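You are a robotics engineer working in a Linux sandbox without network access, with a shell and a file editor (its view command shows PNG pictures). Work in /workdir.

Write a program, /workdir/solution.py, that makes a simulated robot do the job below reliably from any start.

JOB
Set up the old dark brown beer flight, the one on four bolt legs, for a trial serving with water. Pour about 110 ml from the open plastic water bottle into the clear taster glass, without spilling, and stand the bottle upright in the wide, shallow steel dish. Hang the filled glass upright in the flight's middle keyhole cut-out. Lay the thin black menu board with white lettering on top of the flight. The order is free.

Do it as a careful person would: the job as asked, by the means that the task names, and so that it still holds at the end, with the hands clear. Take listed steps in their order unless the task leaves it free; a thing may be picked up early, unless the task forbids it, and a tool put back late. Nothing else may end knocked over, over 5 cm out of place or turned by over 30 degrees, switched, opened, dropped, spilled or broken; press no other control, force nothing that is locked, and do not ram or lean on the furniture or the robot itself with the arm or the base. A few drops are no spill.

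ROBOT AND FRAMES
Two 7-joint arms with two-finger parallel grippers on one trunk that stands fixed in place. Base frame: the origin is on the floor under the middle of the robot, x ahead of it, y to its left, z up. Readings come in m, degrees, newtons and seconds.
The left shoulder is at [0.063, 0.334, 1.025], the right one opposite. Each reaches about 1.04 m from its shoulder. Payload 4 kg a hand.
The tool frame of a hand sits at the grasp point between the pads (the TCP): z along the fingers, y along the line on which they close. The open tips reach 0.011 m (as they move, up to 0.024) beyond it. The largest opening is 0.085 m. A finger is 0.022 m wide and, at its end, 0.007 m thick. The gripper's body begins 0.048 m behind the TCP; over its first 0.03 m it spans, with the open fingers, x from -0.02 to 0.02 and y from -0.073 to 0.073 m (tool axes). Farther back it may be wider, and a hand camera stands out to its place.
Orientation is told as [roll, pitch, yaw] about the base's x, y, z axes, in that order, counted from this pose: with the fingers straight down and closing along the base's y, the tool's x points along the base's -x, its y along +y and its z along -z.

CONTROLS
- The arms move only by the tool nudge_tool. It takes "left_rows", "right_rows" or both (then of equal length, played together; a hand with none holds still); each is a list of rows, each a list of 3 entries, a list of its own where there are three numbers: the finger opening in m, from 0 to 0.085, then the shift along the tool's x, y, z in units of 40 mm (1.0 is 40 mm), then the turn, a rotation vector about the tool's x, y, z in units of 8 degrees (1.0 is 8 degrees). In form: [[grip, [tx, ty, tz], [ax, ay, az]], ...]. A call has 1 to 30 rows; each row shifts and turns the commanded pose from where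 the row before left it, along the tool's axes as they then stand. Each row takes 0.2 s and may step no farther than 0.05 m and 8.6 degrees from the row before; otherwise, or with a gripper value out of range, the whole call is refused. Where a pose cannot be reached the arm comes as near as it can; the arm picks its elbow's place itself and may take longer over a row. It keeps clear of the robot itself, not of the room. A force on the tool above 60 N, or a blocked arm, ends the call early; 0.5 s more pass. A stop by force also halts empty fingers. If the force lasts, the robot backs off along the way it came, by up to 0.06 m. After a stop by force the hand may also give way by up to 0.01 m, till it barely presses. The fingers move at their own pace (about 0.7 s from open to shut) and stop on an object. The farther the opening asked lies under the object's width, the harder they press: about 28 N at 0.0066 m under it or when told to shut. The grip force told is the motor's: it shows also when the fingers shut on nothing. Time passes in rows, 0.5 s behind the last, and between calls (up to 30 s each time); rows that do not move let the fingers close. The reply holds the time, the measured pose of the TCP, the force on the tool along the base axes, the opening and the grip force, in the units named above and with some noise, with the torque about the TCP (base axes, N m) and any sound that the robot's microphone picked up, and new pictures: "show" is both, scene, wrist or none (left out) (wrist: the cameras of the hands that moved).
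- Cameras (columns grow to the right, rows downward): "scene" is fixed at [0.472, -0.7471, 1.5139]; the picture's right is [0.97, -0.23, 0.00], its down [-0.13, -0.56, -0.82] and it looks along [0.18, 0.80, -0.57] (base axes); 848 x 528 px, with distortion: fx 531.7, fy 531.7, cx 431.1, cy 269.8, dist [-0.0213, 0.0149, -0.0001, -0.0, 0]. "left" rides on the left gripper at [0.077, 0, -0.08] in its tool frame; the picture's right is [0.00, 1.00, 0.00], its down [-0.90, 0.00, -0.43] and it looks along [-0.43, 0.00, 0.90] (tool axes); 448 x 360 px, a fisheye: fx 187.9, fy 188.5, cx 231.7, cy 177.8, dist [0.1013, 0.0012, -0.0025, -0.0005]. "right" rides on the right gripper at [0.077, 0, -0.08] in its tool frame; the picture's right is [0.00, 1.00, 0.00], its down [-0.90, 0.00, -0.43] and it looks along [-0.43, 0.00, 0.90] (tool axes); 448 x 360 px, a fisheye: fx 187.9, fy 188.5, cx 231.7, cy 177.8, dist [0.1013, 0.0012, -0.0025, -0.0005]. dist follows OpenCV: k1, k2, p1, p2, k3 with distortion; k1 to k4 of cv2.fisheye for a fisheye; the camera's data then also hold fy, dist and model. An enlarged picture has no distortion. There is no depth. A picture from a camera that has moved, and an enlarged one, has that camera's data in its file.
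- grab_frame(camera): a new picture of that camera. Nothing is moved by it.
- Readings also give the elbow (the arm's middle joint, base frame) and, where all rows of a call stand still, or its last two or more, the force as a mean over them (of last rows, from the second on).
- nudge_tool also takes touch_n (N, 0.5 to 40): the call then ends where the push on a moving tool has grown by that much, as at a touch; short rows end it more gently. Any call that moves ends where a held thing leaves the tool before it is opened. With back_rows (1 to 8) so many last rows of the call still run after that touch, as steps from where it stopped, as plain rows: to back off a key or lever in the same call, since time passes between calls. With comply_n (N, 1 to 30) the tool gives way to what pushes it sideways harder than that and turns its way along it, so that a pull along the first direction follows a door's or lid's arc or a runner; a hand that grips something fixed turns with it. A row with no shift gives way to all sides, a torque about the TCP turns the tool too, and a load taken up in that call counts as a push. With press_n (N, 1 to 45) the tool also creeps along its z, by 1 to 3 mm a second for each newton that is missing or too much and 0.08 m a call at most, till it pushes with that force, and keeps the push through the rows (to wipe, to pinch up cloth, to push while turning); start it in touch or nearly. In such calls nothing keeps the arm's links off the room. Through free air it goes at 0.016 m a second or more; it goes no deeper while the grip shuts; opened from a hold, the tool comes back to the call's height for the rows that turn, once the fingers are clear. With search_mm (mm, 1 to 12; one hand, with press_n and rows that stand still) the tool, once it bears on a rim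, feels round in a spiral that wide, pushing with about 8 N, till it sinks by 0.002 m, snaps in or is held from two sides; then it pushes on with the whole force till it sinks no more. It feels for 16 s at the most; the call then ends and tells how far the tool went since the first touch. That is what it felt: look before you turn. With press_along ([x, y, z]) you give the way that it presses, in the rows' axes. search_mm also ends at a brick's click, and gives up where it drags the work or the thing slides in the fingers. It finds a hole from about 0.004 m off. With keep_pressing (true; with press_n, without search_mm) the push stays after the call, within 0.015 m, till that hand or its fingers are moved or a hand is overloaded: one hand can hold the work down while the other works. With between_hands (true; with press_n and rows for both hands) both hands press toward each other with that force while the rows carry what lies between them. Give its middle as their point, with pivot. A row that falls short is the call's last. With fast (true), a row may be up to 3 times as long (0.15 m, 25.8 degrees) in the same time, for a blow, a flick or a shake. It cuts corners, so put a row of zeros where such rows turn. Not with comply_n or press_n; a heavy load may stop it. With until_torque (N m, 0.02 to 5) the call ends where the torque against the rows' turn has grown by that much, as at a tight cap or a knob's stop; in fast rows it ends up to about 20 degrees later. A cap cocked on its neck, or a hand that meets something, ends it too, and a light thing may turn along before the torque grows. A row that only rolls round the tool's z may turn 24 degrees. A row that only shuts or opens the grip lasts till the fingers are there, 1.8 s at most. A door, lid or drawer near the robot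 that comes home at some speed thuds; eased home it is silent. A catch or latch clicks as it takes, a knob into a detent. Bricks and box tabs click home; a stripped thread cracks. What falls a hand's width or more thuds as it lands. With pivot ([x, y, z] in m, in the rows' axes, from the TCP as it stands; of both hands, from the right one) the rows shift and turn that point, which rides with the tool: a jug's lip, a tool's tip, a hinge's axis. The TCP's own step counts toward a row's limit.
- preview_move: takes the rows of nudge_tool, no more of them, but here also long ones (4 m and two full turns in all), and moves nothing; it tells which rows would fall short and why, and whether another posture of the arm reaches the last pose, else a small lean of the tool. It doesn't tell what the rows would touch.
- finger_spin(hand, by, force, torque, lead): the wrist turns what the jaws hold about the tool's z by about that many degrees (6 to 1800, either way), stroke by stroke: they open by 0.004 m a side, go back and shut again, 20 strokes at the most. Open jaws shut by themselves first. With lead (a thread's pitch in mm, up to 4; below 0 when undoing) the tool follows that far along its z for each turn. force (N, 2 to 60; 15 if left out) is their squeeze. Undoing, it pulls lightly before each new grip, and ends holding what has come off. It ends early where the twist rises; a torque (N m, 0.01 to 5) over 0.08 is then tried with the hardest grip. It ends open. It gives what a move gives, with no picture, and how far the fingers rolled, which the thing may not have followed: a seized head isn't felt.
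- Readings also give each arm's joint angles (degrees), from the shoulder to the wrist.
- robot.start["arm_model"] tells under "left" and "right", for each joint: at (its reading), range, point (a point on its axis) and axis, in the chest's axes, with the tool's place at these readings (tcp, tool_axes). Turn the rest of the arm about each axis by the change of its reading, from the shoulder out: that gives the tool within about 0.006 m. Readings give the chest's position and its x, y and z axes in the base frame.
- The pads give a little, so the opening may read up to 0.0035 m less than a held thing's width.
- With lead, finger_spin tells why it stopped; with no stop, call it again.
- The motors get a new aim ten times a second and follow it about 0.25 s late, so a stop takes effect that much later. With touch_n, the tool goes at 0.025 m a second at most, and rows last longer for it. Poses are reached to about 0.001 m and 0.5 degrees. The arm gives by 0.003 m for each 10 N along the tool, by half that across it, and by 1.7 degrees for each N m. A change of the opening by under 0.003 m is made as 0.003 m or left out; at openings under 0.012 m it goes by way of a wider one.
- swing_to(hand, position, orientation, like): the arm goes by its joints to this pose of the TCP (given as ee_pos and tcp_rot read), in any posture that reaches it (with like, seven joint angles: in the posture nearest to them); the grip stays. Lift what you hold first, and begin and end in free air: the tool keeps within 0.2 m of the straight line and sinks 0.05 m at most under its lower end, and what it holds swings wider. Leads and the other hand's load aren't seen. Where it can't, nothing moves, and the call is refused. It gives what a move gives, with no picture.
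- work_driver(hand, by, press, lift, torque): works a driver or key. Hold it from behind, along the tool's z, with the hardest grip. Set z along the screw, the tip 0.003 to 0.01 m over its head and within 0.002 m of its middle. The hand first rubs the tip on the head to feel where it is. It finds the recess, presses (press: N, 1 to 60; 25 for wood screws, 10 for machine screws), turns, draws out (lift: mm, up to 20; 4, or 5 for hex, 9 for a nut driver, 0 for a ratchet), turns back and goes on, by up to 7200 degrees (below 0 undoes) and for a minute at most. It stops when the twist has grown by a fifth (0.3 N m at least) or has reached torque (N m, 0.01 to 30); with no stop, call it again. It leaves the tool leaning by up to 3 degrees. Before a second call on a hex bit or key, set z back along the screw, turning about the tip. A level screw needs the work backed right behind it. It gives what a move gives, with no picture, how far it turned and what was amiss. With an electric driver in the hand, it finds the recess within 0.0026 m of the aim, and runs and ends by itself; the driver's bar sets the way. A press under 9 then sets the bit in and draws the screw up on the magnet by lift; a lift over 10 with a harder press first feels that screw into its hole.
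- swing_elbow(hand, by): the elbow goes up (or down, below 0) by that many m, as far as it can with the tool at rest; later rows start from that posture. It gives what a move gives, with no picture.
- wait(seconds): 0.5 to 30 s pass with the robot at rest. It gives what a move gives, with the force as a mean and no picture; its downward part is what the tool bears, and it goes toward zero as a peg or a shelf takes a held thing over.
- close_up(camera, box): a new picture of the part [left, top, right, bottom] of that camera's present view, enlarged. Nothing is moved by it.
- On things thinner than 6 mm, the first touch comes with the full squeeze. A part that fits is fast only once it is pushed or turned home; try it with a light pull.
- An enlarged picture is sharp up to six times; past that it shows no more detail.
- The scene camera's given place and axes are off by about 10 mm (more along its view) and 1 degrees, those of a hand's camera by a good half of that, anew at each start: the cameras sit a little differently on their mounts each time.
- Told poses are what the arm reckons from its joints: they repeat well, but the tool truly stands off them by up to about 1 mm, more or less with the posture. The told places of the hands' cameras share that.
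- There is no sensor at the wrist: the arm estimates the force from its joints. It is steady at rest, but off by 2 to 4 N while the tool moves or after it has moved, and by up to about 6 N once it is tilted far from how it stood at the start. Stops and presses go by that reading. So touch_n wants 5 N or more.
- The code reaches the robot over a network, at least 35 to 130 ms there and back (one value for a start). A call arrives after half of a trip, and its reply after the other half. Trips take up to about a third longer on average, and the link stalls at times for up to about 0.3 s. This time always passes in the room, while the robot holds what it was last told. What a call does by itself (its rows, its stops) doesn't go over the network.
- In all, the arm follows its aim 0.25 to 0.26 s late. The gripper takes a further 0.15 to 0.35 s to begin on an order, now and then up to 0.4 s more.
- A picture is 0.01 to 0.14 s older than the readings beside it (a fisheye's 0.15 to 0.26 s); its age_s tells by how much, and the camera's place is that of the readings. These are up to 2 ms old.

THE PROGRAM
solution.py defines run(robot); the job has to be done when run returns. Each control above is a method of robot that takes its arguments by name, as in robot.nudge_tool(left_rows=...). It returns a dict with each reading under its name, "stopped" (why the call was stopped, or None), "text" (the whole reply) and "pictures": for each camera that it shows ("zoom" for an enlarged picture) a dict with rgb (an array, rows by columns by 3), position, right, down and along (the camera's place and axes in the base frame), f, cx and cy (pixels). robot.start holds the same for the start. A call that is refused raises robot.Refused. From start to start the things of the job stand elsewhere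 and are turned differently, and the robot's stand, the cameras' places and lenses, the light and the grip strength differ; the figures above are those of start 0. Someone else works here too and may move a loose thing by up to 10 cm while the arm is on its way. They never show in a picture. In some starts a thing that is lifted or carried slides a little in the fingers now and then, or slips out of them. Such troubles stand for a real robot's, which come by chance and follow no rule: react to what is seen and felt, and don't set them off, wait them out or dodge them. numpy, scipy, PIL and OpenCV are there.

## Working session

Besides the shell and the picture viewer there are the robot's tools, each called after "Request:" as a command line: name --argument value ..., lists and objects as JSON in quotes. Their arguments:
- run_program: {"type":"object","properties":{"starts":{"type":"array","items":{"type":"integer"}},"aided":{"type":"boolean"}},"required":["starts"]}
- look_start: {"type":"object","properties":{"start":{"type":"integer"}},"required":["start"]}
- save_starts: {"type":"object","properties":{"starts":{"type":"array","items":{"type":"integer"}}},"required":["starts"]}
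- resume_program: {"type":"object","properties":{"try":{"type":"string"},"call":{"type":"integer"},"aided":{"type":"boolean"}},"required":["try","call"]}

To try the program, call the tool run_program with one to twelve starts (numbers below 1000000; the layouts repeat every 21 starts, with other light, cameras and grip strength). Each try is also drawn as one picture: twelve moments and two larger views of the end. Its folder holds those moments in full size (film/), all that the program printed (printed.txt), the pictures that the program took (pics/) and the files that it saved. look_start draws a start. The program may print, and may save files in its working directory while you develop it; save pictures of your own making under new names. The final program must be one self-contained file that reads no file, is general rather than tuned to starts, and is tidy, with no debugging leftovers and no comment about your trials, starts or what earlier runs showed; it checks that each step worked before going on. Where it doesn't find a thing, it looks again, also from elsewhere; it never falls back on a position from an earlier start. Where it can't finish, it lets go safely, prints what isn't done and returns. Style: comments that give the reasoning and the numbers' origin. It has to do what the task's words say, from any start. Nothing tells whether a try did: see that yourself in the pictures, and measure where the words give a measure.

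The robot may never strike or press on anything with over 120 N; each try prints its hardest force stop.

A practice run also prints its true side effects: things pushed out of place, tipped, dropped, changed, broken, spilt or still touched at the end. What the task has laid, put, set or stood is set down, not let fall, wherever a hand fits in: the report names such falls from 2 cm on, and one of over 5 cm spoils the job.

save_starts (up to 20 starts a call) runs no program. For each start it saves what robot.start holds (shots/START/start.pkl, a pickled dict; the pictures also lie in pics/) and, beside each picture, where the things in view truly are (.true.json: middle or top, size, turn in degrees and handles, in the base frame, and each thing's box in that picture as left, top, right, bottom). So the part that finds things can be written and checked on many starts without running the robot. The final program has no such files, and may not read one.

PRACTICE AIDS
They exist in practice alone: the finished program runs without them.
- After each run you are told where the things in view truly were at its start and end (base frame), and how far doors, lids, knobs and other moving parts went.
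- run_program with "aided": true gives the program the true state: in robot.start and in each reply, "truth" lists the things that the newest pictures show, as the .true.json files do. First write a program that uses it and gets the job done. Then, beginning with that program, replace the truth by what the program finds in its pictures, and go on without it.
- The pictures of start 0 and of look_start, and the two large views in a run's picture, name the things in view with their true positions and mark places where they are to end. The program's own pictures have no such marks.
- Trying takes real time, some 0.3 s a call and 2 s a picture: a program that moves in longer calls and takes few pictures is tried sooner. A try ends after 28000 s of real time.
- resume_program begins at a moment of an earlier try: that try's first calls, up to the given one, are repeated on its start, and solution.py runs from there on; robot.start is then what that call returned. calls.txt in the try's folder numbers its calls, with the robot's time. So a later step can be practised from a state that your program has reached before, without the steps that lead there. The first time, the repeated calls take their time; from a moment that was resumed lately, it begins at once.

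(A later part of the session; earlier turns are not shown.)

```bash
cd /workdir; wc -l src/*.py; cat src/p0_note.py src/p1_geometry.py; cat src/p2_vision.py
```

```text
    4 src/p0_note.py
   96 src/p1_geometry.py
  364 src/p2_vision.py
  313 src/p3_motion.py
  627 src/p4_job.py
 1404 total
def note(text, **data):
    pass


import itertools
import time

import cv2
import numpy as np
from scipy.ndimage import gaussian_filter
from scipy.optimize import least_squares
from scipy.spatial.transform import Rotation


class Trouble(Exception):
    """A step did not work; the text says what was seen or felt."""


# --------------------------------------------------------------------------
# Poses: 4 x 4 matrices in the base frame, in stacks where that saves time.
# --------------------------------------------------------------------------

X, Y, Z = np.eye(3)
FINGERS_DOWN = np.diag([-1.0, 1.0, -1.0])  # the tool's axes at roll = pitch = yaw = 0


def frame(position=(0, 0, 0), axes=np.eye(3)):
    position, axes = np.asarray(position, float), np.asarray(axes, float)
    pose = np.zeros(np.broadcast_shapes(position.shape[:-1], axes.shape[:-2]) + (4, 4))
    pose[..., :3, :3], pose[..., :3, 3], pose[..., 3, 3] = axes, position, 1
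    return pose


def turn(axis, degrees):
    """Rotation about a unit axis through the origin."""
    vectors = np.radians(np.asarray(degrees, float))[..., None] * axis
    axes = Rotation.from_rotvec(vectors.reshape(-1, 3)).as_matrix()
    return frame(axes=axes.reshape(vectors.shape[:-1] + (3, 3)))


def rotation_vector(axes):
    return Rotation.from_matrix(axes.reshape(-1, 3, 3)).as_rotvec().reshape(axes.shape[:-1])


inverse = np.linalg.inv


def place(pose):
    return pose[..., :3, 3]


def apply(pose, points):
    """Points (..., n, 3) of a pose's own frame, in the frame around it."""
    return points @ np.swapaxes(pose[..., :3, :3], -1, -2) + pose[..., None, :3, 3]


def raised(pose, height):
    return frame(np.multiply.outer(height, Z)) @ pose


def backed(tool, distance):
    """The tool drawn back along its fingers."""
    return tool @ frame(np.multiply.outer(distance, -Z))


def aimed(position, azimuth, pitch):
    """Tool with its fingers toward an azimuth, pitch degrees under level, camera on top."""
    return frame(position) @ turn(Z, azimuth) @ turn(Y, 90 + np.asarray(pitch)) @ turn(Z, 180)


def azimuth_of(vector):
    return np.degrees(np.arctan2(vector[..., 1], vector[..., 0]))


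def lean_of(pose):
    """Degrees between a pose's z and the vertical."""
    return np.degrees(np.arccos(np.clip(pose[..., 2, 2], -1, 1)))


def gap(a, b):
    """Distance (m) and angle (degrees) between two poses."""
    step = inverse(a) @ b
    angle = np.linalg.norm(rotation_vector(step[..., :3, :3]), axis=-1)
    return np.linalg.norm(place(step), axis=-1), np.degrees(angle)


def blend(a, b, shares):
    """Poses on the straight way from a to b; the shares make the first axis."""
    a, b = np.broadcast_arrays(a, b)
    shares = np.reshape(shares, (-1,) + (1,) * (a.ndim - 1))
    vectors = shares * rotation_vector((inverse(a) @ b)[..., :3, :3])
    turns = Rotation.from_rotvec(vectors.reshape(-1, 3)).as_matrix().reshape(vectors.shape + (3,))
    return frame(place(a) + shares * (place(b) - place(a)), a[..., :3, :3] @ turns)


def combinations(*ranges):
    """Every combination of the ranges, as one array for each range."""
    return np.array(list(itertools.product(*ranges)), float).T


# --------------------------------------------------------------------------
# Pictures
# --------------------------------------------------------------------------

class View:
    """An enlarged picture of a hand camera: it is sharp and has no distortion."""

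    def __init__(self, picture, mount):
        self.rgb = np.asarray(picture["rgb"], np.uint8)
        self.f, self.centre = picture["f"], np.array([picture["cx"], picture["cy"]])
        u, _, v = np.linalg.svd(np.c_[picture["right"], picture["down"], picture["along"]])
        self.told = frame(picture["position"], u @ v)
        self.mount = mount  # shift and rotation vector; one array for all views of a camera
        # In the logarithm a contrast counts alike in light and shade; 12 keeps the grain of black out.
        self.log = np.log(self.rgb.astype(np.float32) + 12)
        self.fields = {}

    @property
    def pose(self):
        return self.told @ frame(self.mount[:3], Rotation.from_rotvec(self.mount[3:]).as_matrix())

    def project(self, points):
        pose = self.pose.astype(np.float32)
        local = (points.astype(np.float32).reshape(-1, 3) - pose[:3, 3]) @ pose[:3, :3]
        pixels = local[:, :2] * (self.f / np.maximum(local[:, 2:], 1e-4)) + self.centre.astype(np.float32)
        return pixels.reshape(points.shape[:-1] + (2,))

    def inside(self, pixels):
        height, width = self.rgb.shape[:2]
        u, v = pixels[..., 0], pixels[..., 1]
        return (u > 1) & (u < width - 2) & (v > 1) & (v < height - 2)

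    @staticmethod
    def sample(image, pixels):
        """The image's values at a (rows, columns, 2) array of pixels."""
        return cv2.remap(image, np.clip(pixels, -9, 9999), None, cv2.INTER_LINEAR)

    def edges(self, blur):
        """Edge strength against its surroundings, as a vector at twice the edge's angle.

        With the angle doubled, a dark-to-light and a light-to-dark edge agree, which
        glass and steel need, and clutter of all directions cancels.
        """
        if 0 not in self.fields:
            smooth = cv2.GaussianBlur(self.log, (0, 0), 0.8)
            dx, dy = cv2.Scharr(smooth, -1, 1, 0), cv2.Scharr(smooth, -1, 0, 1)
            xx, yy, xy = (dx * dx).sum(2), (dy * dy).sum(2), (dx * dy).sum(2)
            size = np.sqrt(xx + yy) + 1e-6
            scale = size * (cv2.GaussianBlur(size, (0, 0), 3) + 1.5 * np.median(size))
            self.fields[0] = np.dstack([(yy - xx) / scale, -2 * xy / scale]).astype(np.float32)
        blur = int(min(round(blur), 8))
        if blur not in self.fields:
            self.fields[blur] = cv2.GaussianBlur(self.fields[0], (0, 0), blur)
        return self.fields[blur]

    def mask(self, tint):
        """1 where hue, saturation and brightness lie within the tint's bounds."""
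        if tint not in self.fields:
            hsv = cv2.cvtColor(cv2.GaussianBlur(self.rgb.astype(np.float32) / 255, (0, 0), 0.6), cv2.COLOR_RGB2HSV)
            low, high = np.array(tint, float).T
            self.fields[tint] = ((hsv >= low) & (hsv <= high)).all(2).astype(np.float32)
        return self.fields[tint]


def calibrate(views, mounts):
    """Corrects both cameras' mounts in place and returns the bench's height.

    The cameras sit about 5 mm and 0.5 degrees off their told places. The rays to a
    spot that two views share have to meet, and that fixes the mounts.
    """
    sift = cv2.SIFT_create(contrastThreshold=0.015, enable_precise_upscale=True)
    rays, marks = [], []
    for view in views:
        grey = cv2.createCLAHE(2.0, (4, 4)).apply(cv2.cvtColor(view.rgb, cv2.COLOR_RGB2GRAY))
        spots, described = sift.detectAndCompute(grey, None)
        ray = np.c_[(np.array([s.pt for s in spots]) - view.centre) / view.f, np.ones(len(spots))]
        rays.append(ray / np.linalg.norm(ray, axis=1, keepdims=True))
        marks.append(np.sqrt(described / described.sum(1, keepdims=True)))
    pairs = [(i, j, rays[i][best.queryIdx], rays[j][best.trainIdx])
             for i, j in itertools.combinations(range(len(views)), 2)
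             for best, second in cv2.BFMatcher().knnMatch(marks[i], marks[j], 2)
             if best.distance < 0.8 * second.distance]
    first, second, ray_a, ray_b = map(np.array, zip(*pairs))

    def meet(values):
        """For each pair: the angle by which the rays miss, their meeting point, range and parallax."""
        mounts[:] = values.reshape(mounts.shape)
        poses = np.array([view.pose for view in views])
        a = np.einsum("nij,nj->ni", poses[first, :3, :3], ray_a)
        b = np.einsum("nij,nj->ni", poses[second, :3, :3], ray_b)
        base = place(poses[second]) - place(poses[first])
        normal, side_a, side_b = np.cross(a, b), np.cross(base, a), np.cross(base, b)
        miss = (normal * base).sum(1) / np.sqrt((side_a ** 2 + side_b ** 2).sum(1) + 1e-12)
        sine = np.linalg.norm(normal, axis=1) + 1e-9
        range_a, range_b = (side_b * normal).sum(1) / sine ** 2, (side_a * normal).sum(1) / sine ** 2
        return miss, place(poses[first]) + a * range_a[:, None], np.minimum(range_a, range_b), sine

    values = np.zeros(mounts.size)
    spread = np.tile([0.005] * 3 + [0.009] * 3, len(mounts))
    for limit in (0.04, 0.01, 0.004):  # radians: from the mounts' error down to one pixel
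        miss, points, distance, sine = meet(values)
        good = (abs(miss) < limit) & (distance > 0.15) & (distance < 1.5) & (sine > 0.1)
        good &= points[:, 2] > 0.7
        values = least_squares(lambda v: np.r_[meet(v)[0][good] * 4 / limit, v / spread],
                               values, loss="cauchy", x_scale=spread).x
    _, points, _, sine = meet(values)
    # The bench is the lowest level on which many of the spots lie.
    heights = np.sort(points[good & (sine > 0.25), 2])
    crowded = heights[:-20][heights[20:] - heights[:-20] < 0.004]
    if len(crowded) == 0:
        raise Trouble("the pictures share too few spots to show the bench")
    return np.median(heights[abs(heights - crowded[0] - 0.003) < 0.008])


# --------------------------------------------------------------------------
# The things. Sizes are in m, as measured in enlarged pictures; a thing's own
# frame has its origin in the middle of its foot and z upward.
# --------------------------------------------------------------------------

def circle(radius, height, degrees):
    radius, height, angle = np.broadcast_arrays(radius, height, np.radians(degrees))
    return np.stack([radius * np.cos(angle), radius * np.sin(angle), height], -1)


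def strokes(points):
    """A line through the points as short strokes (..., n, 2, 3)."""
    return np.stack([points[..., :-1, :], points[..., 1:, :]], -2)


def polygon(corners, spacing):
    corners = np.array(corners, float)
    sides = [np.linspace(a, b, 1 + int(np.ceil(np.linalg.norm(b - a) / spacing)))
             for a, b in zip(corners, np.roll(corners, -1, 0))]
    return np.concatenate([strokes(side) for side in sides])


def hoop(radius, height, count=24):
    """A level circle. Its strokes are kept short so that their middles lie on it."""
    return circle(radius, height, np.linspace(0, 360, count, endpoint=False)[:, None] + [-1, 1])


class Round:
    """A thing of revolution. profile: (height, outer radius) from the foot up."""

    turns = (0,)
    patch = None
    hoops = ()  # (radius, height) of circles that show all round
    bands = ()  # the same, of circles that show on the near side only
    sides = 6   # strokes for each side of the silhouette

    def radius(self, height):
        return np.interp(height, *np.transpose(self.profile))

    @property
    def height(self):
        return self.profile[-1][0]

    @property
    def half(self):
        return np.full(2, max(radius for _, radius in self.profile))

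    def outline(self, eyes):
        """Strokes (len(eyes), n, 2, 3) along the edges seen from each eye."""
        facing = azimuth_of(eyes)[:, None, None]
        parts = [np.broadcast_to(hoop(r, z, 20), (len(eyes), 20, 2, 3)) for r, z in self.hoops]
        near = np.linspace(-65, 65, 7)[:, None] + [-1, 1]
        parts += [circle(r, z, facing + near) for r, z in self.bands]
        # The silhouette runs where the wall's normal is square to the line of sight.
        z = self.height * np.linspace(0.1, 0.85, self.sides)[:, None] + [-0.002, 0.002]
        r = self.radius(z)
        slope = np.diff(r) / np.diff(z)
        cosine = (r + slope * (eyes[:, 2, None, None] - z)) / np.hypot(*eyes[:, :2].T)[:, None, None]
        angle = np.degrees(np.arccos(np.clip(cosine, -0.9, 0.9)))
        parts += [circle(r, z, facing + angle), circle(r, z, facing - angle)]
        return np.concatenate(parts, 1)


class Glass(Round):
    name = "glass"
    profile = [(0, 0.021), (0.105, 0.0333)]
    bore = [(0.0095, 0.0196), (0.105, 0.0307)]  # (height, inner radius)
    hoops = [(0.0333, 0.104), (0.0305, 0.104)]
    bands = [(0.021, 0.001), (0.0195, 0.0095)]
    sides = 10
    size = 0.06

    def outline(self, eyes):
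        """From right above, as the holding hand sees it, the floor shows in place of the silhouette."""
        outline = super().outline(eyes)
        above = np.hypot(*eyes[:, :2].T) < 0.3 * eyes[:, 2]
        rim = 20 * len(self.hoops)
        outline[above, rim:] = hoop(*self.bands[1], outline.shape[1] - rim)
        return outline


class Bottle(Round):
    name = "bottle"
    profile = [(0, 0.028), (0.012, 0.0315), (0.07, 0.0323), (0.134, 0.032), (0.15, 0.027), (0.17, 0.0193),
               (0.187, 0.013), (0.196, 0.016), (0.202, 0.016), (0.213, 0.0125)]
    hoops = [(0.012, 0.2125)]
    bands = [(0.0157, 0.2015), (0.0157, 0.197), (0.032, 0.1095), (0.032, 0.064)]  # neck ring, label
    sides = 12
    size = 0.1
    patch = circle(0.015, 0.199, np.arange(0, 360, 45))  # the yellow ring on its neck
    tint, tinted_share = ((34, 65), (0.35, 1), (0.25, 1)), 0.1


class Dish(Round):
    name = "dish"
    profile = [(0, 0.066), (0.042, 0.075)]
    hoops = [(0.0745, 0.042), (0.0735, 0.042)]
    bands = []
    sides = 0
    size = 0.08


class Board:
    name = "menu board"
    turns = range(-90, 90, 5)
    half = np.array([0.025, 0.1])  # its length lies along its y
    height = 0.002
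    size = 0.1
    rim = polygon([(-0.025, -0.1, 0), (0.025, -0.1, 0), (0.025, 0.1, 0), (-0.025, 0.1, 0)], 0.0125) + 0.001 * Z
    patch = combinations((-0.016, 0.016), np.linspace(-0.08, 0.08, 4), (0.002,)).T  # beside its lettering
    tint, tinted_share = ((0, 360), (0, 0.3), (0, 0.5)), 0.3

    def outline(self, eyes):
        return np.broadcast_to(self.rim, (len(eyes),) + self.rim.shape)


class Flight:
    name = "flight"
    turns = range(-45, 46, 3)
    half = np.array([0.08, 0.15])  # its length lies along its y, the keyholes open toward -x
    under, height = 0.089, 0.109   # the plank's faces over the bench
    size = 0.15
    keyhole_x, keyhole_pitch, keyhole_radius, neck = -0.031, 0.087, 0.027, 0.0225
    bolts = [(-0.056, 0.135), (-0.058, -0.133), (0.060, 0.133), (0.058, -0.125)]
    # The tongues between the keyholes and the plank's ends, which the menu board leaves bare.
    patch = combinations((-0.065, -0.035, -0.005), (-0.13, -0.0435, 0.0435, 0.13), (0.109,)).T
    # Its reddish brown has a hue of 20 degrees; the oak flight and the bench have 30 and are lighter.
    tint, tinted_share = ((5, 26), (0.2, 0.7), (0.15, 0.7)), 0.4

    def __init__(self):
        (x, y), corners = self.half, []
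        mouth = 180 - np.degrees(np.arcsin(self.neck / self.keyhole_radius))
        for middle in self.keyhole_pitch * np.array([1, 0, -1]):
            arc = circle(self.keyhole_radius, 0, np.linspace(mouth, -mouth, 11)) + [self.keyhole_x, middle, 0]
            corners += [(-x, middle + self.neck, 0), *arc, (-x, middle - self.neck, 0)]
        self.rim = polygon(corners + [(-x, -y, 0), (x, -y, 0), (x, y, 0), (-x, y, 0)], 0.02)
        self.heads = np.concatenate([hoop(0.011, self.height + 0.001, 6) + [*bolt, 0] for bolt in self.bolts])

    def outline(self, eyes):
        # Of a side that faces the eye the lower edge stands out against the bench, else the upper.
        outward = np.cross(self.rim[:, 1] - self.rim[:, 0], Z)
        faces = ((eyes[:, None] - self.rim[:, 0]) * outward).sum(2) > 0
        rim = self.rim + np.where(faces, self.under + 0.002, self.height - 0.002)[..., None, None] * Z
        return np.concatenate([rim, np.broadcast_to(self.heads, (len(eyes),) + self.heads.shape)], 1)


GLASS, BOTTLE, DISH, BOARD, FLIGHT = Glass(), Bottle(), Dish(), Board(), Flight()


def match(thing, poses, views, slack=0.0):
    """How well the thing's outline lies on edges, for each pose; slack (m) forgives an offset."""
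    total, weight = np.zeros(len(poses)), np.zeros(len(poses))
    for view in views:
        eye = place(view.pose)
        eyes = np.einsum("nji,nj->ni", poses[:, :3, :3], eye - place(poses))
        outline = thing.outline(eyes)
        ends = view.project(apply(poses, outline.reshape(len(poses), -1, 3))).reshape(outline.shape[:-1] + (2,))
        middle, way = (ends[:, :, 0] + ends[:, :, 1]) / 2, ends[:, :, 1] - ends[:, :, 0]
        distance = np.median(np.linalg.norm(eyes - [0, 0, thing.height], axis=1))
        field = view.sample(view.edges(slack * view.f / distance), middle)
        du, dv = way[..., 0], way[..., 1]
        along = (field[..., 0] * (du * du - dv * dv) + field[..., 1] * 2 * du * dv) / (du * du + dv * dv + 1e-9)
        seen = view.inside(middle)
        total += (along * seen).mean(1)
        weight += seen.mean(1)
    # A place that hardly shows must not win by a few chance edges.
    return total / np.maximum(weight, max(0.7, 0.35 * len(views)))


def refine(thing, pose, views, freedom, steps=(0.004, 0.002, 0.001, 0.0004), pivot=None):
    """Climbs to the best match. freedom lists shifts (0-2) and turns (3-5) in the pivot's axes."""
    pivot = pose if pivot is None else pivot
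    own = inverse(pivot) @ pose
    moves = np.zeros((3 ** len(freedom), 6))
    moves[:, freedom] = combinations(*[(0, -1, 1)] * len(freedom)).T
    for step in steps:
        trials = frame(moves[:, :3] * step, Rotation.from_rotvec(moves[:, 3:] * step / thing.size).as_matrix())
        for _ in range(8):
            scores = match(thing, pivot @ trials @ own, views, slack=0.6 * step)
            pivot = pivot @ trials[scores.argmax()]
            if scores.argmax() == 0:
                break
    pose = pivot @ own
    return pose, match(thing, pose[None], views)[0]


def tinted(thing, poses, views, points=None):
    """The share of the thing's patch, or of other points, that has its colour, for each pose."""
    total, weight = np.zeros(len(poses)), np.zeros(len(poses))
    for view in views:
        pixels = view.project(apply(poses, thing.patch if points is None else points))
        seen = view.inside(pixels)
        total += (view.sample(view.mask(thing.tint), pixels) * seen).mean(1)
        weight += seen.mean(1)
    return total / np.maximum(weight, 1)


def search(thing, views, corner, opposite, level, plausible):
    """Poses and scores, the best first, of the thing standing at a level within a rectangle."""
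    step = 0.005 if len(thing.turns) == 1 else 0.007
    x, y = np.meshgrid(*[np.arange(a, b, step) for a, b in zip(corner, opposite)])
    places, poses = frame(np.c_[x.ravel(), y.ravel(), np.full(x.size, level)]), []
    for angle in thing.turns:
        turned = places @ turn(Z, angle)
        poses.append(turned if thing.patch is None else turned[tinted(thing, turned, views) > thing.tinted_share])
    poses = np.concatenate(poses)
    if len(poses) == 0:
        return []
    batches = np.array_split(poses, 1 + len(poses) // 1000)
    scores = np.concatenate([match(thing, batch, views, slack=0.6 * step) for batch in batches])
    found = []
    while len(found) < 6 and scores.max() > 0:
        pose = poses[scores.argmax()]
        scores[np.linalg.norm(place(poses) - place(pose), axis=1) < 0.015] = 0
        if plausible(pose):
            found.append(refine(thing, pose, views, [0, 1] if len(thing.turns) == 1 else [0, 1, 5]))
    return sorted(found, key=lambda entry: -entry[1])


def held_bottle(tool, pose, views):
    """Where the held bottle is, or None. The holding hand's view comes first.

    From 5 cm away the yellow ring shows its place to 1 mm, which is what a pour needs.
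    The outline then only has to tell how the bottle has swivelled about the ring.
    """
    facing = azimuth_of(place(inverse(pose) @ views[0].pose))
    near, sides = facing + np.linspace(-70, 70, 9), facing + np.repeat([-75, 75], 5)
    on = np.r_[circle(0.0153, 0.198, near), circle(0.0153, 0.2005, near)]
    off = np.r_[circle(0.0157, 0.195, near), circle(0.0172, 0.199, sides)]
    for reach, step in ((0.026, 0.001), (0.002, 0.00025)):
        steps = np.arange(-reach, reach + step / 2, step)
        poses = frame(combinations(steps, np.array([-2, -1, 0, 1, 2]) * step, steps).T @ tool[:3, :3].T) @ pose
        scores = tinted(BOTTLE, poses, views[:1], on) - tinted(BOTTLE, poses, views[:1], off)
        pose = frame(place(poses[scores > scores.max() - 0.02]).mean(0), pose[:3, :3])
    ring, swivel = apply(pose, 0.199 * Z[None])[0], np.arange(-15, 15.1, 0.5)
    poses = frame(ring) @ turn(tool[:3, 1], swivel) @ frame(-ring) @ pose
    note('ring %.2f' % scores.max())
    best = (match(BOTTLE, poses, views, slack=0.001) - abs(swivel) / 100).argmax()
    return poses[best] if scores.max() > 0.5 else None


def held_glass(tool, pose, views):
    """Where the held glass is, or None. It can slide any way along the pads and swivel between them."""
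    steps = np.arange(-0.018, 0.0181, 0.0015)
    x, z, swivel = combinations(steps, steps, np.arange(-12, 12.1, 2))
    poses = tool @ frame(np.c_[x, 0 * x, z]) @ turn(Y, swivel) @ inverse(tool) @ pose
    best = (match(GLASS, poses, views, slack=0.001) - abs(swivel) / 200).argmax()
    pose, score = refine(GLASS, poses[best], views, [0, 1, 2, 4], steps=(0.001, 0.0004), pivot=tool)
    note('glass score %.2f' % score)
    return pose if score > 0.25 else None
```

```bash
cd /workdir; cat src/p3_motion.py
```

```text
# --------------------------------------------------------------------------
# Room to move. What moves is a set of spheres (x, y, z, radius); what stands
# is a set of upright blocks (x, y, yaw, half x, half y, corner radius, foot, top).
# --------------------------------------------------------------------------

def block(pose, half, foot, top, radius=0.0, middle=(0, 0)):
    x, y, z = apply(pose, np.array([[*middle, 0.0]]))[0]
    return [x, y, np.arctan2(pose[1, 0], pose[0, 0]), *half, radius, z + foot, z + top]


def blocks_around(spheres):
    x, y, z, r = np.reshape(spheres, (-1, 4)).T
    return np.c_[x, y, 0 * x, 0 * x, 0 * x, r, z - r, z + r]


def carried(pose, spheres):
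    points = apply(pose, spheres[:, :3])
    return np.concatenate([points, np.broadcast_to(spheres[:, 3:], points.shape[:-1] + (1,))], -1)


def clearance(spheres, blocks):
    """For sets of spheres (n, m, 4): the least distance (n, len(blocks)) to each block."""
    x, y, z, radius = np.moveaxis(spheres.astype(np.float32), -1, 0)[..., None]
    bx, by, yaw, half_x, half_y, corner, foot, top = np.asarray(blocks, np.float32).T
    dx, dy, cos, sin = x - bx, y - by, np.cos(yaw), np.sin(yaw)
    u, v = np.maximum(abs(dx * cos + dy * sin) - half_x, 0), np.maximum(abs(dy * cos - dx * sin) - half_y, 0)
    level, plumb = np.maximum(np.sqrt(u * u + v * v) - corner, 0), np.maximum(np.maximum(foot - z, z - top), 0)
    return (np.sqrt(level * level + plumb * plumb) - radius).min(-2)


def crowding(room):
    """The cost of passing close: none from 25 mm on, and no way at all under 2 mm."""
    nearest = np.sort(room, -1)[..., :3]
    cost = ((np.maximum(0.025 - nearest, 0) / 0.008) ** 2).sum(-1)
    return np.where(nearest[..., 0] < 0.002, np.inf, cost)


OPEN = 0.085


def fingertip(opening):
    """How far the tips reach past the TCP: 0.011 m when open, 0.024 shut, on a link 0.057 long."""
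    return np.sqrt(0.057 ** 2 - (opening / 2 - 0.005) ** 2) - 0.032


def hand_spheres(opening):
    y, tip = opening / 2, fingertip(opening)
    finger = np.array([(-0.006, y + 0.004, tip - 0.005, 0.005), (0.006, y + 0.004, tip - 0.005, 0.005),
                       (0, y + 0.006, -0.006, 0.012), (0, y + 0.011, -0.032, 0.016),
                       (0, y / 2 + 0.031, -0.063, 0.021), (0.06, 0.02, -0.155, 0.03)])
    body = [(0, 0, -0.068, 0.022), (0, 0, -0.105, 0.043), (-0.038, 0, -0.11, 0.026), (-0.038, 0, -0.135, 0.026),
            (0.083, 0, -0.093, 0.027), (0, 0, -0.15, 0.047), (0, 0, -0.2, 0.047), (0, 0, -0.25, 0.05)]
    return np.r_[finger, finger * [1, -1, 1, 1], body]


def skin(thing):
    """Points on a thing's surface, as spheres without a radius."""
    if thing is BOARD:
        points = thing.rim[::2, 0]
    else:
        heights = np.linspace(0, thing.height, 2 + int(thing.height / 0.03))[:, None]
        points = circle(thing.radius(heights), heights, np.arange(0, 360, 45)).reshape(-1, 3)
    return np.c_[points, np.zeros(len(points))]


# --------------------------------------------------------------------------
# An arm with its hand and camera
# --------------------------------------------------------------------------

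class Arm:
    WIDE = (90, 10, 374, 250)  # the part of the fisheye picture above the fingers, about 100 degrees

    def __init__(self, robot, side, readings, mount):
        self.robot, self.side, self.readings, self.mount = robot, side, readings, mount
        self.sign = 1 if side == "left" else -1
        model = readings["arm_model"][side]
        chest = frame(readings["chest position"], np.transpose(readings["chest axes"]))
        self.zero = np.array(model["at"], float)
        self.limits = np.array(model["range"], float).T
        self.limits[0, 3] = 12  # an elbow straighter than this gains under 4 mm, less than the model's error
        self.points = apply(chest, np.array(model["point"], float))
        self.axes = np.array(model["axis"], float) @ chest[:3, :3].T
        self.axes /= np.linalg.norm(self.axes, axis=1, keepdims=True)
        self.tool = chest @ frame(model["tcp"], np.transpose(model["tool_axes"]))
        self.aim = self.pose  # rows count from the commanded pose, not the measured one
        self.lens = readings["pictures"][side]
        self.camera = inverse(self.pose) @ View(self.lens, mount).told
        self.opening = OPEN
        self.thing = self.grip = None  # what it holds, and the tool's pose in that thing's frame
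        self.settled = True

    # ---- readings

    @property
    def pose(self):
        axes = Rotation.from_euler("xyz", self.readings[self.side + "_tcp_rot"], degrees=True).as_matrix()
        return frame(self.readings[self.side + "_ee_pos"], axes @ FINGERS_DOWN)

    @property
    def joints(self):
        return np.array(self.readings[self.side + "_joint angles"], float)

    @property
    def width(self):
        return self.readings[self.side + "_grip_width"]

    @property
    def holding(self):
        """The fingers are told to shut well under the thing's width, so they tell when it is gone."""
        return self.thing is not None and self.width > self.opening + 0.004

    def call(self, control, **arguments):
        try:
            reply = getattr(self.robot, control)(**arguments)
        except self.robot.Refused as refusal:
            raise Trouble(f"{control} was refused: {refusal}")
        self.readings.update(reply)
        return reply

    # ---- the arm's model, for many postures at once

    def forward(self, joints):
        """Tool poses, and the joints' points and axes."""
        pose, points, axes = np.eye(4), [], []
        for angle, point, axis in zip(np.radians(joints - self.zero).T, self.points, self.axes):
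            cross = np.cross(np.eye(3), axis)
            spin = np.eye(3) + np.sin(angle)[:, None, None] * cross + (1 - np.cos(angle))[:, None, None] * (cross @ cross)
            pose = pose @ frame(point - spin @ point, spin)
            points.append(pose[:, :3, :3] @ point + place(pose))
            axes.append(pose[:, :3, :3] @ axis)
        return pose @ self.tool, np.stack(points, 1), np.stack(axes, 1)

    def solve(self, joints, goals, rounds=3, elbow_up=False):
        """The least joint motion to the goals, which is how the arm follows rows; and the miss (m)."""
        for left in range(rounds, -1, -1):
            pose, points, axes = self.forward(joints)
            twist = rotation_vector(goals[:, :3, :3] @ np.swapaxes(pose[:, :3, :3], 1, 2))
            miss = np.c_[place(goals) - place(pose), 0.3 * twist]  # 0.3 m: the hand's length
            if left == 0:
                return joints, np.linalg.norm(miss, axis=1)
            rates = np.concatenate([np.cross(axes, place(pose)[:, None] - points), 0.3 * axes], 2)
            wish = np.zeros_like(joints)
            if elbow_up and left > 4:
                wish[:, 2] = -0.5 * np.radians(joints[:, 2])
                miss -= np.einsum("nji,nj->ni", rates, wish)
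            effort = np.linalg.solve(np.swapaxes(rates, 1, 2) @ rates + 1e-4 * np.eye(6), miss[..., None])
            step = np.degrees(wish + (rates @ effort)[..., 0])
            step *= 20 / np.maximum(abs(step).max(1, keepdims=True), 20)
            joints = np.clip(joints + step, *self.limits)

    def link_spheres(self, joints):
        points = self.forward(joints)[1]
        shoulder, elbow, wrist = points[:, 1:2], points[:, 3:4], points[:, 5:6]
        shares = np.linspace(0, 1, 5)[:, None]
        centres = np.concatenate([shoulder + shares[2:4] * (elbow - shoulder), elbow + shares * (wrist - elbow)], 1)
        return np.concatenate([centres, np.full(centres.shape[:2] + (1,), 0.058)], 2)

    def body(self):
        """The hand and what it holds, as spheres in the tool's frame."""
        if self.thing is None:
            return hand_spheres(max(self.width, self.opening))
        return np.r_[hand_spheres(self.width), carried(inverse(self.grip), skin(self.thing))]

    def blocks(self, poses=None, joints=None):
        """The room this arm takes up, now or at the given poses."""
        poses, joints = (self.pose[None], self.joints[None]) if poses is None else (poses, joints)
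        spheres = hand_spheres(self.width)
        if self.thing in (BOTTLE, GLASS):
            heights = np.arange(0.02, self.thing.height, 0.04)
            core = np.c_[0 * heights, 0 * heights, heights, self.thing.radius(heights)]
            spheres = np.r_[spheres, carried(inverse(self.grip), core)]
        return blocks_around(np.concatenate([carried(poses, spheres), self.link_spheres(joints)], 1))

    # ---- choosing between routes

    def strain(self, joints):
        """The cost of postures near a joint's limit, or with the wrist straight, where it may whip round."""
        spare = np.minimum(joints - self.limits[0], self.limits[1] - joints).min(1)
        return (np.maximum(14 - spare, 0) / 4) ** 2 + (np.maximum(16 - abs(joints[:, 5]), 0) / 5) ** 2

    def rate_swing(self, goals, blocks, start=None):
        """For each goal the best posture with the elbow up, and the cost of swinging there."""
        start = np.broadcast_to(self.joints if start is None else start, (len(goals), 7))
        wrists = (0, 50), (0, -40), (-70, 50), (70, 50)
        seeds = [start] + [np.tile([0.0, 10, 0, 90, roll, bend, -40 - roll], (len(goals), 1)) for roll, bend in wrists]
        ends, costs = [], []
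        for seed in seeds:
            end, miss = self.solve(seed, goals, rounds=24, elbow_up=True)
            cost = np.where(miss < 0.002, self.strain(end), np.inf)
            cost += ((end - start) ** 2).sum(1) / 200 ** 2 + (end[:, 4] / 130) ** 2
            cost += (np.minimum(end[:, 1], 0) / 25) ** 2 + (end[:, 2] / 25) ** 2  # elbow behind or aside
            room = np.inf
            for joints in np.linspace(start, end, 13)[1:]:
                spheres = np.concatenate([carried(self.forward(joints)[0], self.body()), self.link_spheres(joints)], 1)
                room = np.minimum(room, clearance(spheres, blocks))
            ends.append(end)
            costs.append(cost + crowding(room))
        return np.array(ends)[np.argmin(costs, 0), np.arange(len(goals))], np.min(costs, 0)

    def rate_route(self, legs, cost, poses=None, joints=None):
        """Adds to each candidate's cost that of its legs: (goals, moving spheres, blocks).

        Also gives, for each leg, the tool's poses and the joint angles along it.
        """
        cost = np.array(cost, float)
        poses = np.broadcast_to(self.aim if poses is None else poses, (len(cost), 4, 4))
        joints = np.array(np.broadcast_to(self.joints if joints is None else joints, (len(cost), 7)))
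        strain, tight, tracks = np.zeros(len(cost)), np.zeros(len(cost)), []
        for goals, spheres, blocks in legs:
            goals, live = np.broadcast_to(goals, poses.shape), np.isfinite(cost + strain + tight)
            if not live.any():
                break
            distance, angle = gap(poses[live], goals[live])
            steps = 1 + int(max(distance.max() / 0.025, angle.max() / 9))
            ways, postures, room = blend(poses, goals, np.arange(1, steps + 1) / steps), [], np.inf
            for way in ways[:, live]:
                joints[live], miss = self.solve(joints[live], way)
                strain[live] = np.maximum(strain[live], np.where(miss < 0.003, self.strain(joints[live]), np.inf))
                moving = np.concatenate([carried(way, spheres), self.link_spheres(joints[live])], 1)
                room = np.minimum(room, clearance(moving, blocks))
                postures.append(joints.copy())
            tight[live] = np.maximum(tight[live], crowding(room))
            tracks.append((ways, np.array(postures)))
            poses = goals
        return cost + strain + tight, tracks

    # ---- moving

    def rows(self, poses):
        rows = []
        for pose in poses:
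            step = inverse(self.aim) @ pose
            spin = np.degrees(rotation_vector(step[:3, :3]))
            rows.append([self.opening, (place(step) / 0.04).tolist(), (spin / 8).tolist()])
            self.aim = pose
        return rows

    def follow(self, poses, **options):
        """Runs through the poses, 0.2 s to each. Gives the reason if the robot stopped early."""
        self.settled = False
        for start in range(0, len(poses), 30):
            rows = self.rows(poses[start:start + 30])
            stopped = self.call("nudge_tool", **{self.side + "_rows": rows}, **options)["stopped"]
            distance, angle = gap(self.pose, self.aim)
            if stopped or distance > 0.008 or angle > 4:
                self.aim = self.pose
                return stopped or f"it fell short by {distance:.3f} m and {angle:.0f} degrees"
        return None

    def trace(self, poses):
        stopped = self.follow(poses)
        if stopped:
            raise Trouble(f"the {self.side} arm stopped: {stopped}")

    def go(self, *goals, pace=None):
        """Goes straight from goal to goal, easing in and out; pace is m and degrees a row at most."""
        stride, spin = pace or ((0.04, 8) if self.thing is None else (0.02, 5))
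        poses = [self.aim]
        for goal in goals:
            distance, angle = gap(poses[-1], goal)
            count = 1 + int(1.5 * max(distance / stride, angle / spin))
            shares = np.arange(1, count + 1) / count
            poses += list(blend(poses[-1], goal, shares ** 2 * (3 - 2 * shares)))
        self.trace(poses[1:])

    def swing(self, goal, joints):
        """Turns all joints evenly into a posture.

        Past 0.2 m from the straight line or 0.05 m under it, swing_to would refuse or go
        another way than the one that was checked, so a wide arc is made in thirds.
        """
        postures = np.linspace(self.joints, joints, 7)
        tools = np.r_[self.forward(postures[:-1])[0], goal[None]]
        off = place(tools) - np.linspace(place(tools[0]), place(goal), 7)
        wide = np.linalg.norm(off, axis=1).max() > 0.17 or off[:, 2].min() < -0.04
        for stop in (2, 4, 6) if wide else (6,):
            angles = Rotation.from_matrix(tools[stop, :3, :3] @ FINGERS_DOWN).as_euler("xyz", degrees=True)
            reply = self.call("swing_to", hand=self.side, position=place(tools[stop]).tolist(),
                              orientation=angles.tolist(), like=postures[stop].tolist())
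            note('swing %s %d off %s' % (self.side, stop, (self.joints - postures[stop]).round()))
            self.aim, self.settled = tools[stop], False
            if reply["stopped"]:
                self.aim = self.pose
                raise Trouble(f"the {self.side} arm stopped in a swing: {reply['stopped']}")

    def set_opening(self, opening):
        """The second and third row cover the gripper's late start, up to 0.75 s."""
        self.opening = opening
        self.call("nudge_tool", **{self.side + "_rows": self.rows([self.aim] * 3)})

    # ---- looking

    def look(self, box=WIDE):
        if not self.settled:  # a picture is up to 0.26 s older than the camera's told place
            self.call("wait", seconds=0.5)
            self.settled = True
        reply = self.call("close_up", camera=self.side, box=[int(edge) for edge in box])
        return View(reply["pictures"]["zoom"], self.mount)

    def box_around(self, thing, pose, margin):
        """The part of the fisheye picture that holds the thing, with a margin (m) all round."""
        sides = [(-half - margin, half + margin) for half in thing.half]
        points = apply(pose, combinations(*sides, (-margin / 2, thing.height + margin / 2)).T)
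        x, y, z = apply(inverse(self.pose @ self.camera), points).T
        radius = np.hypot(x, y) + 1e-9
        angle = np.minimum(np.arctan2(radius, z), 1.0)  # farther out an enlargement is too stretched
        scale = self.lens["f"] * angle * (1 + self.lens["dist"][0] * angle ** 2) / radius
        pixels = np.c_[self.lens["cx"] + scale * x, self.lens["cy"] + scale * y]
        size = np.array(np.shape(self.lens["rgb"])[1::-1])
        low = np.clip(pixels.min(0) - 4, 0, size - 60)
        return (*low, *np.clip(pixels.max(0) + 4, low + 60, size))
```

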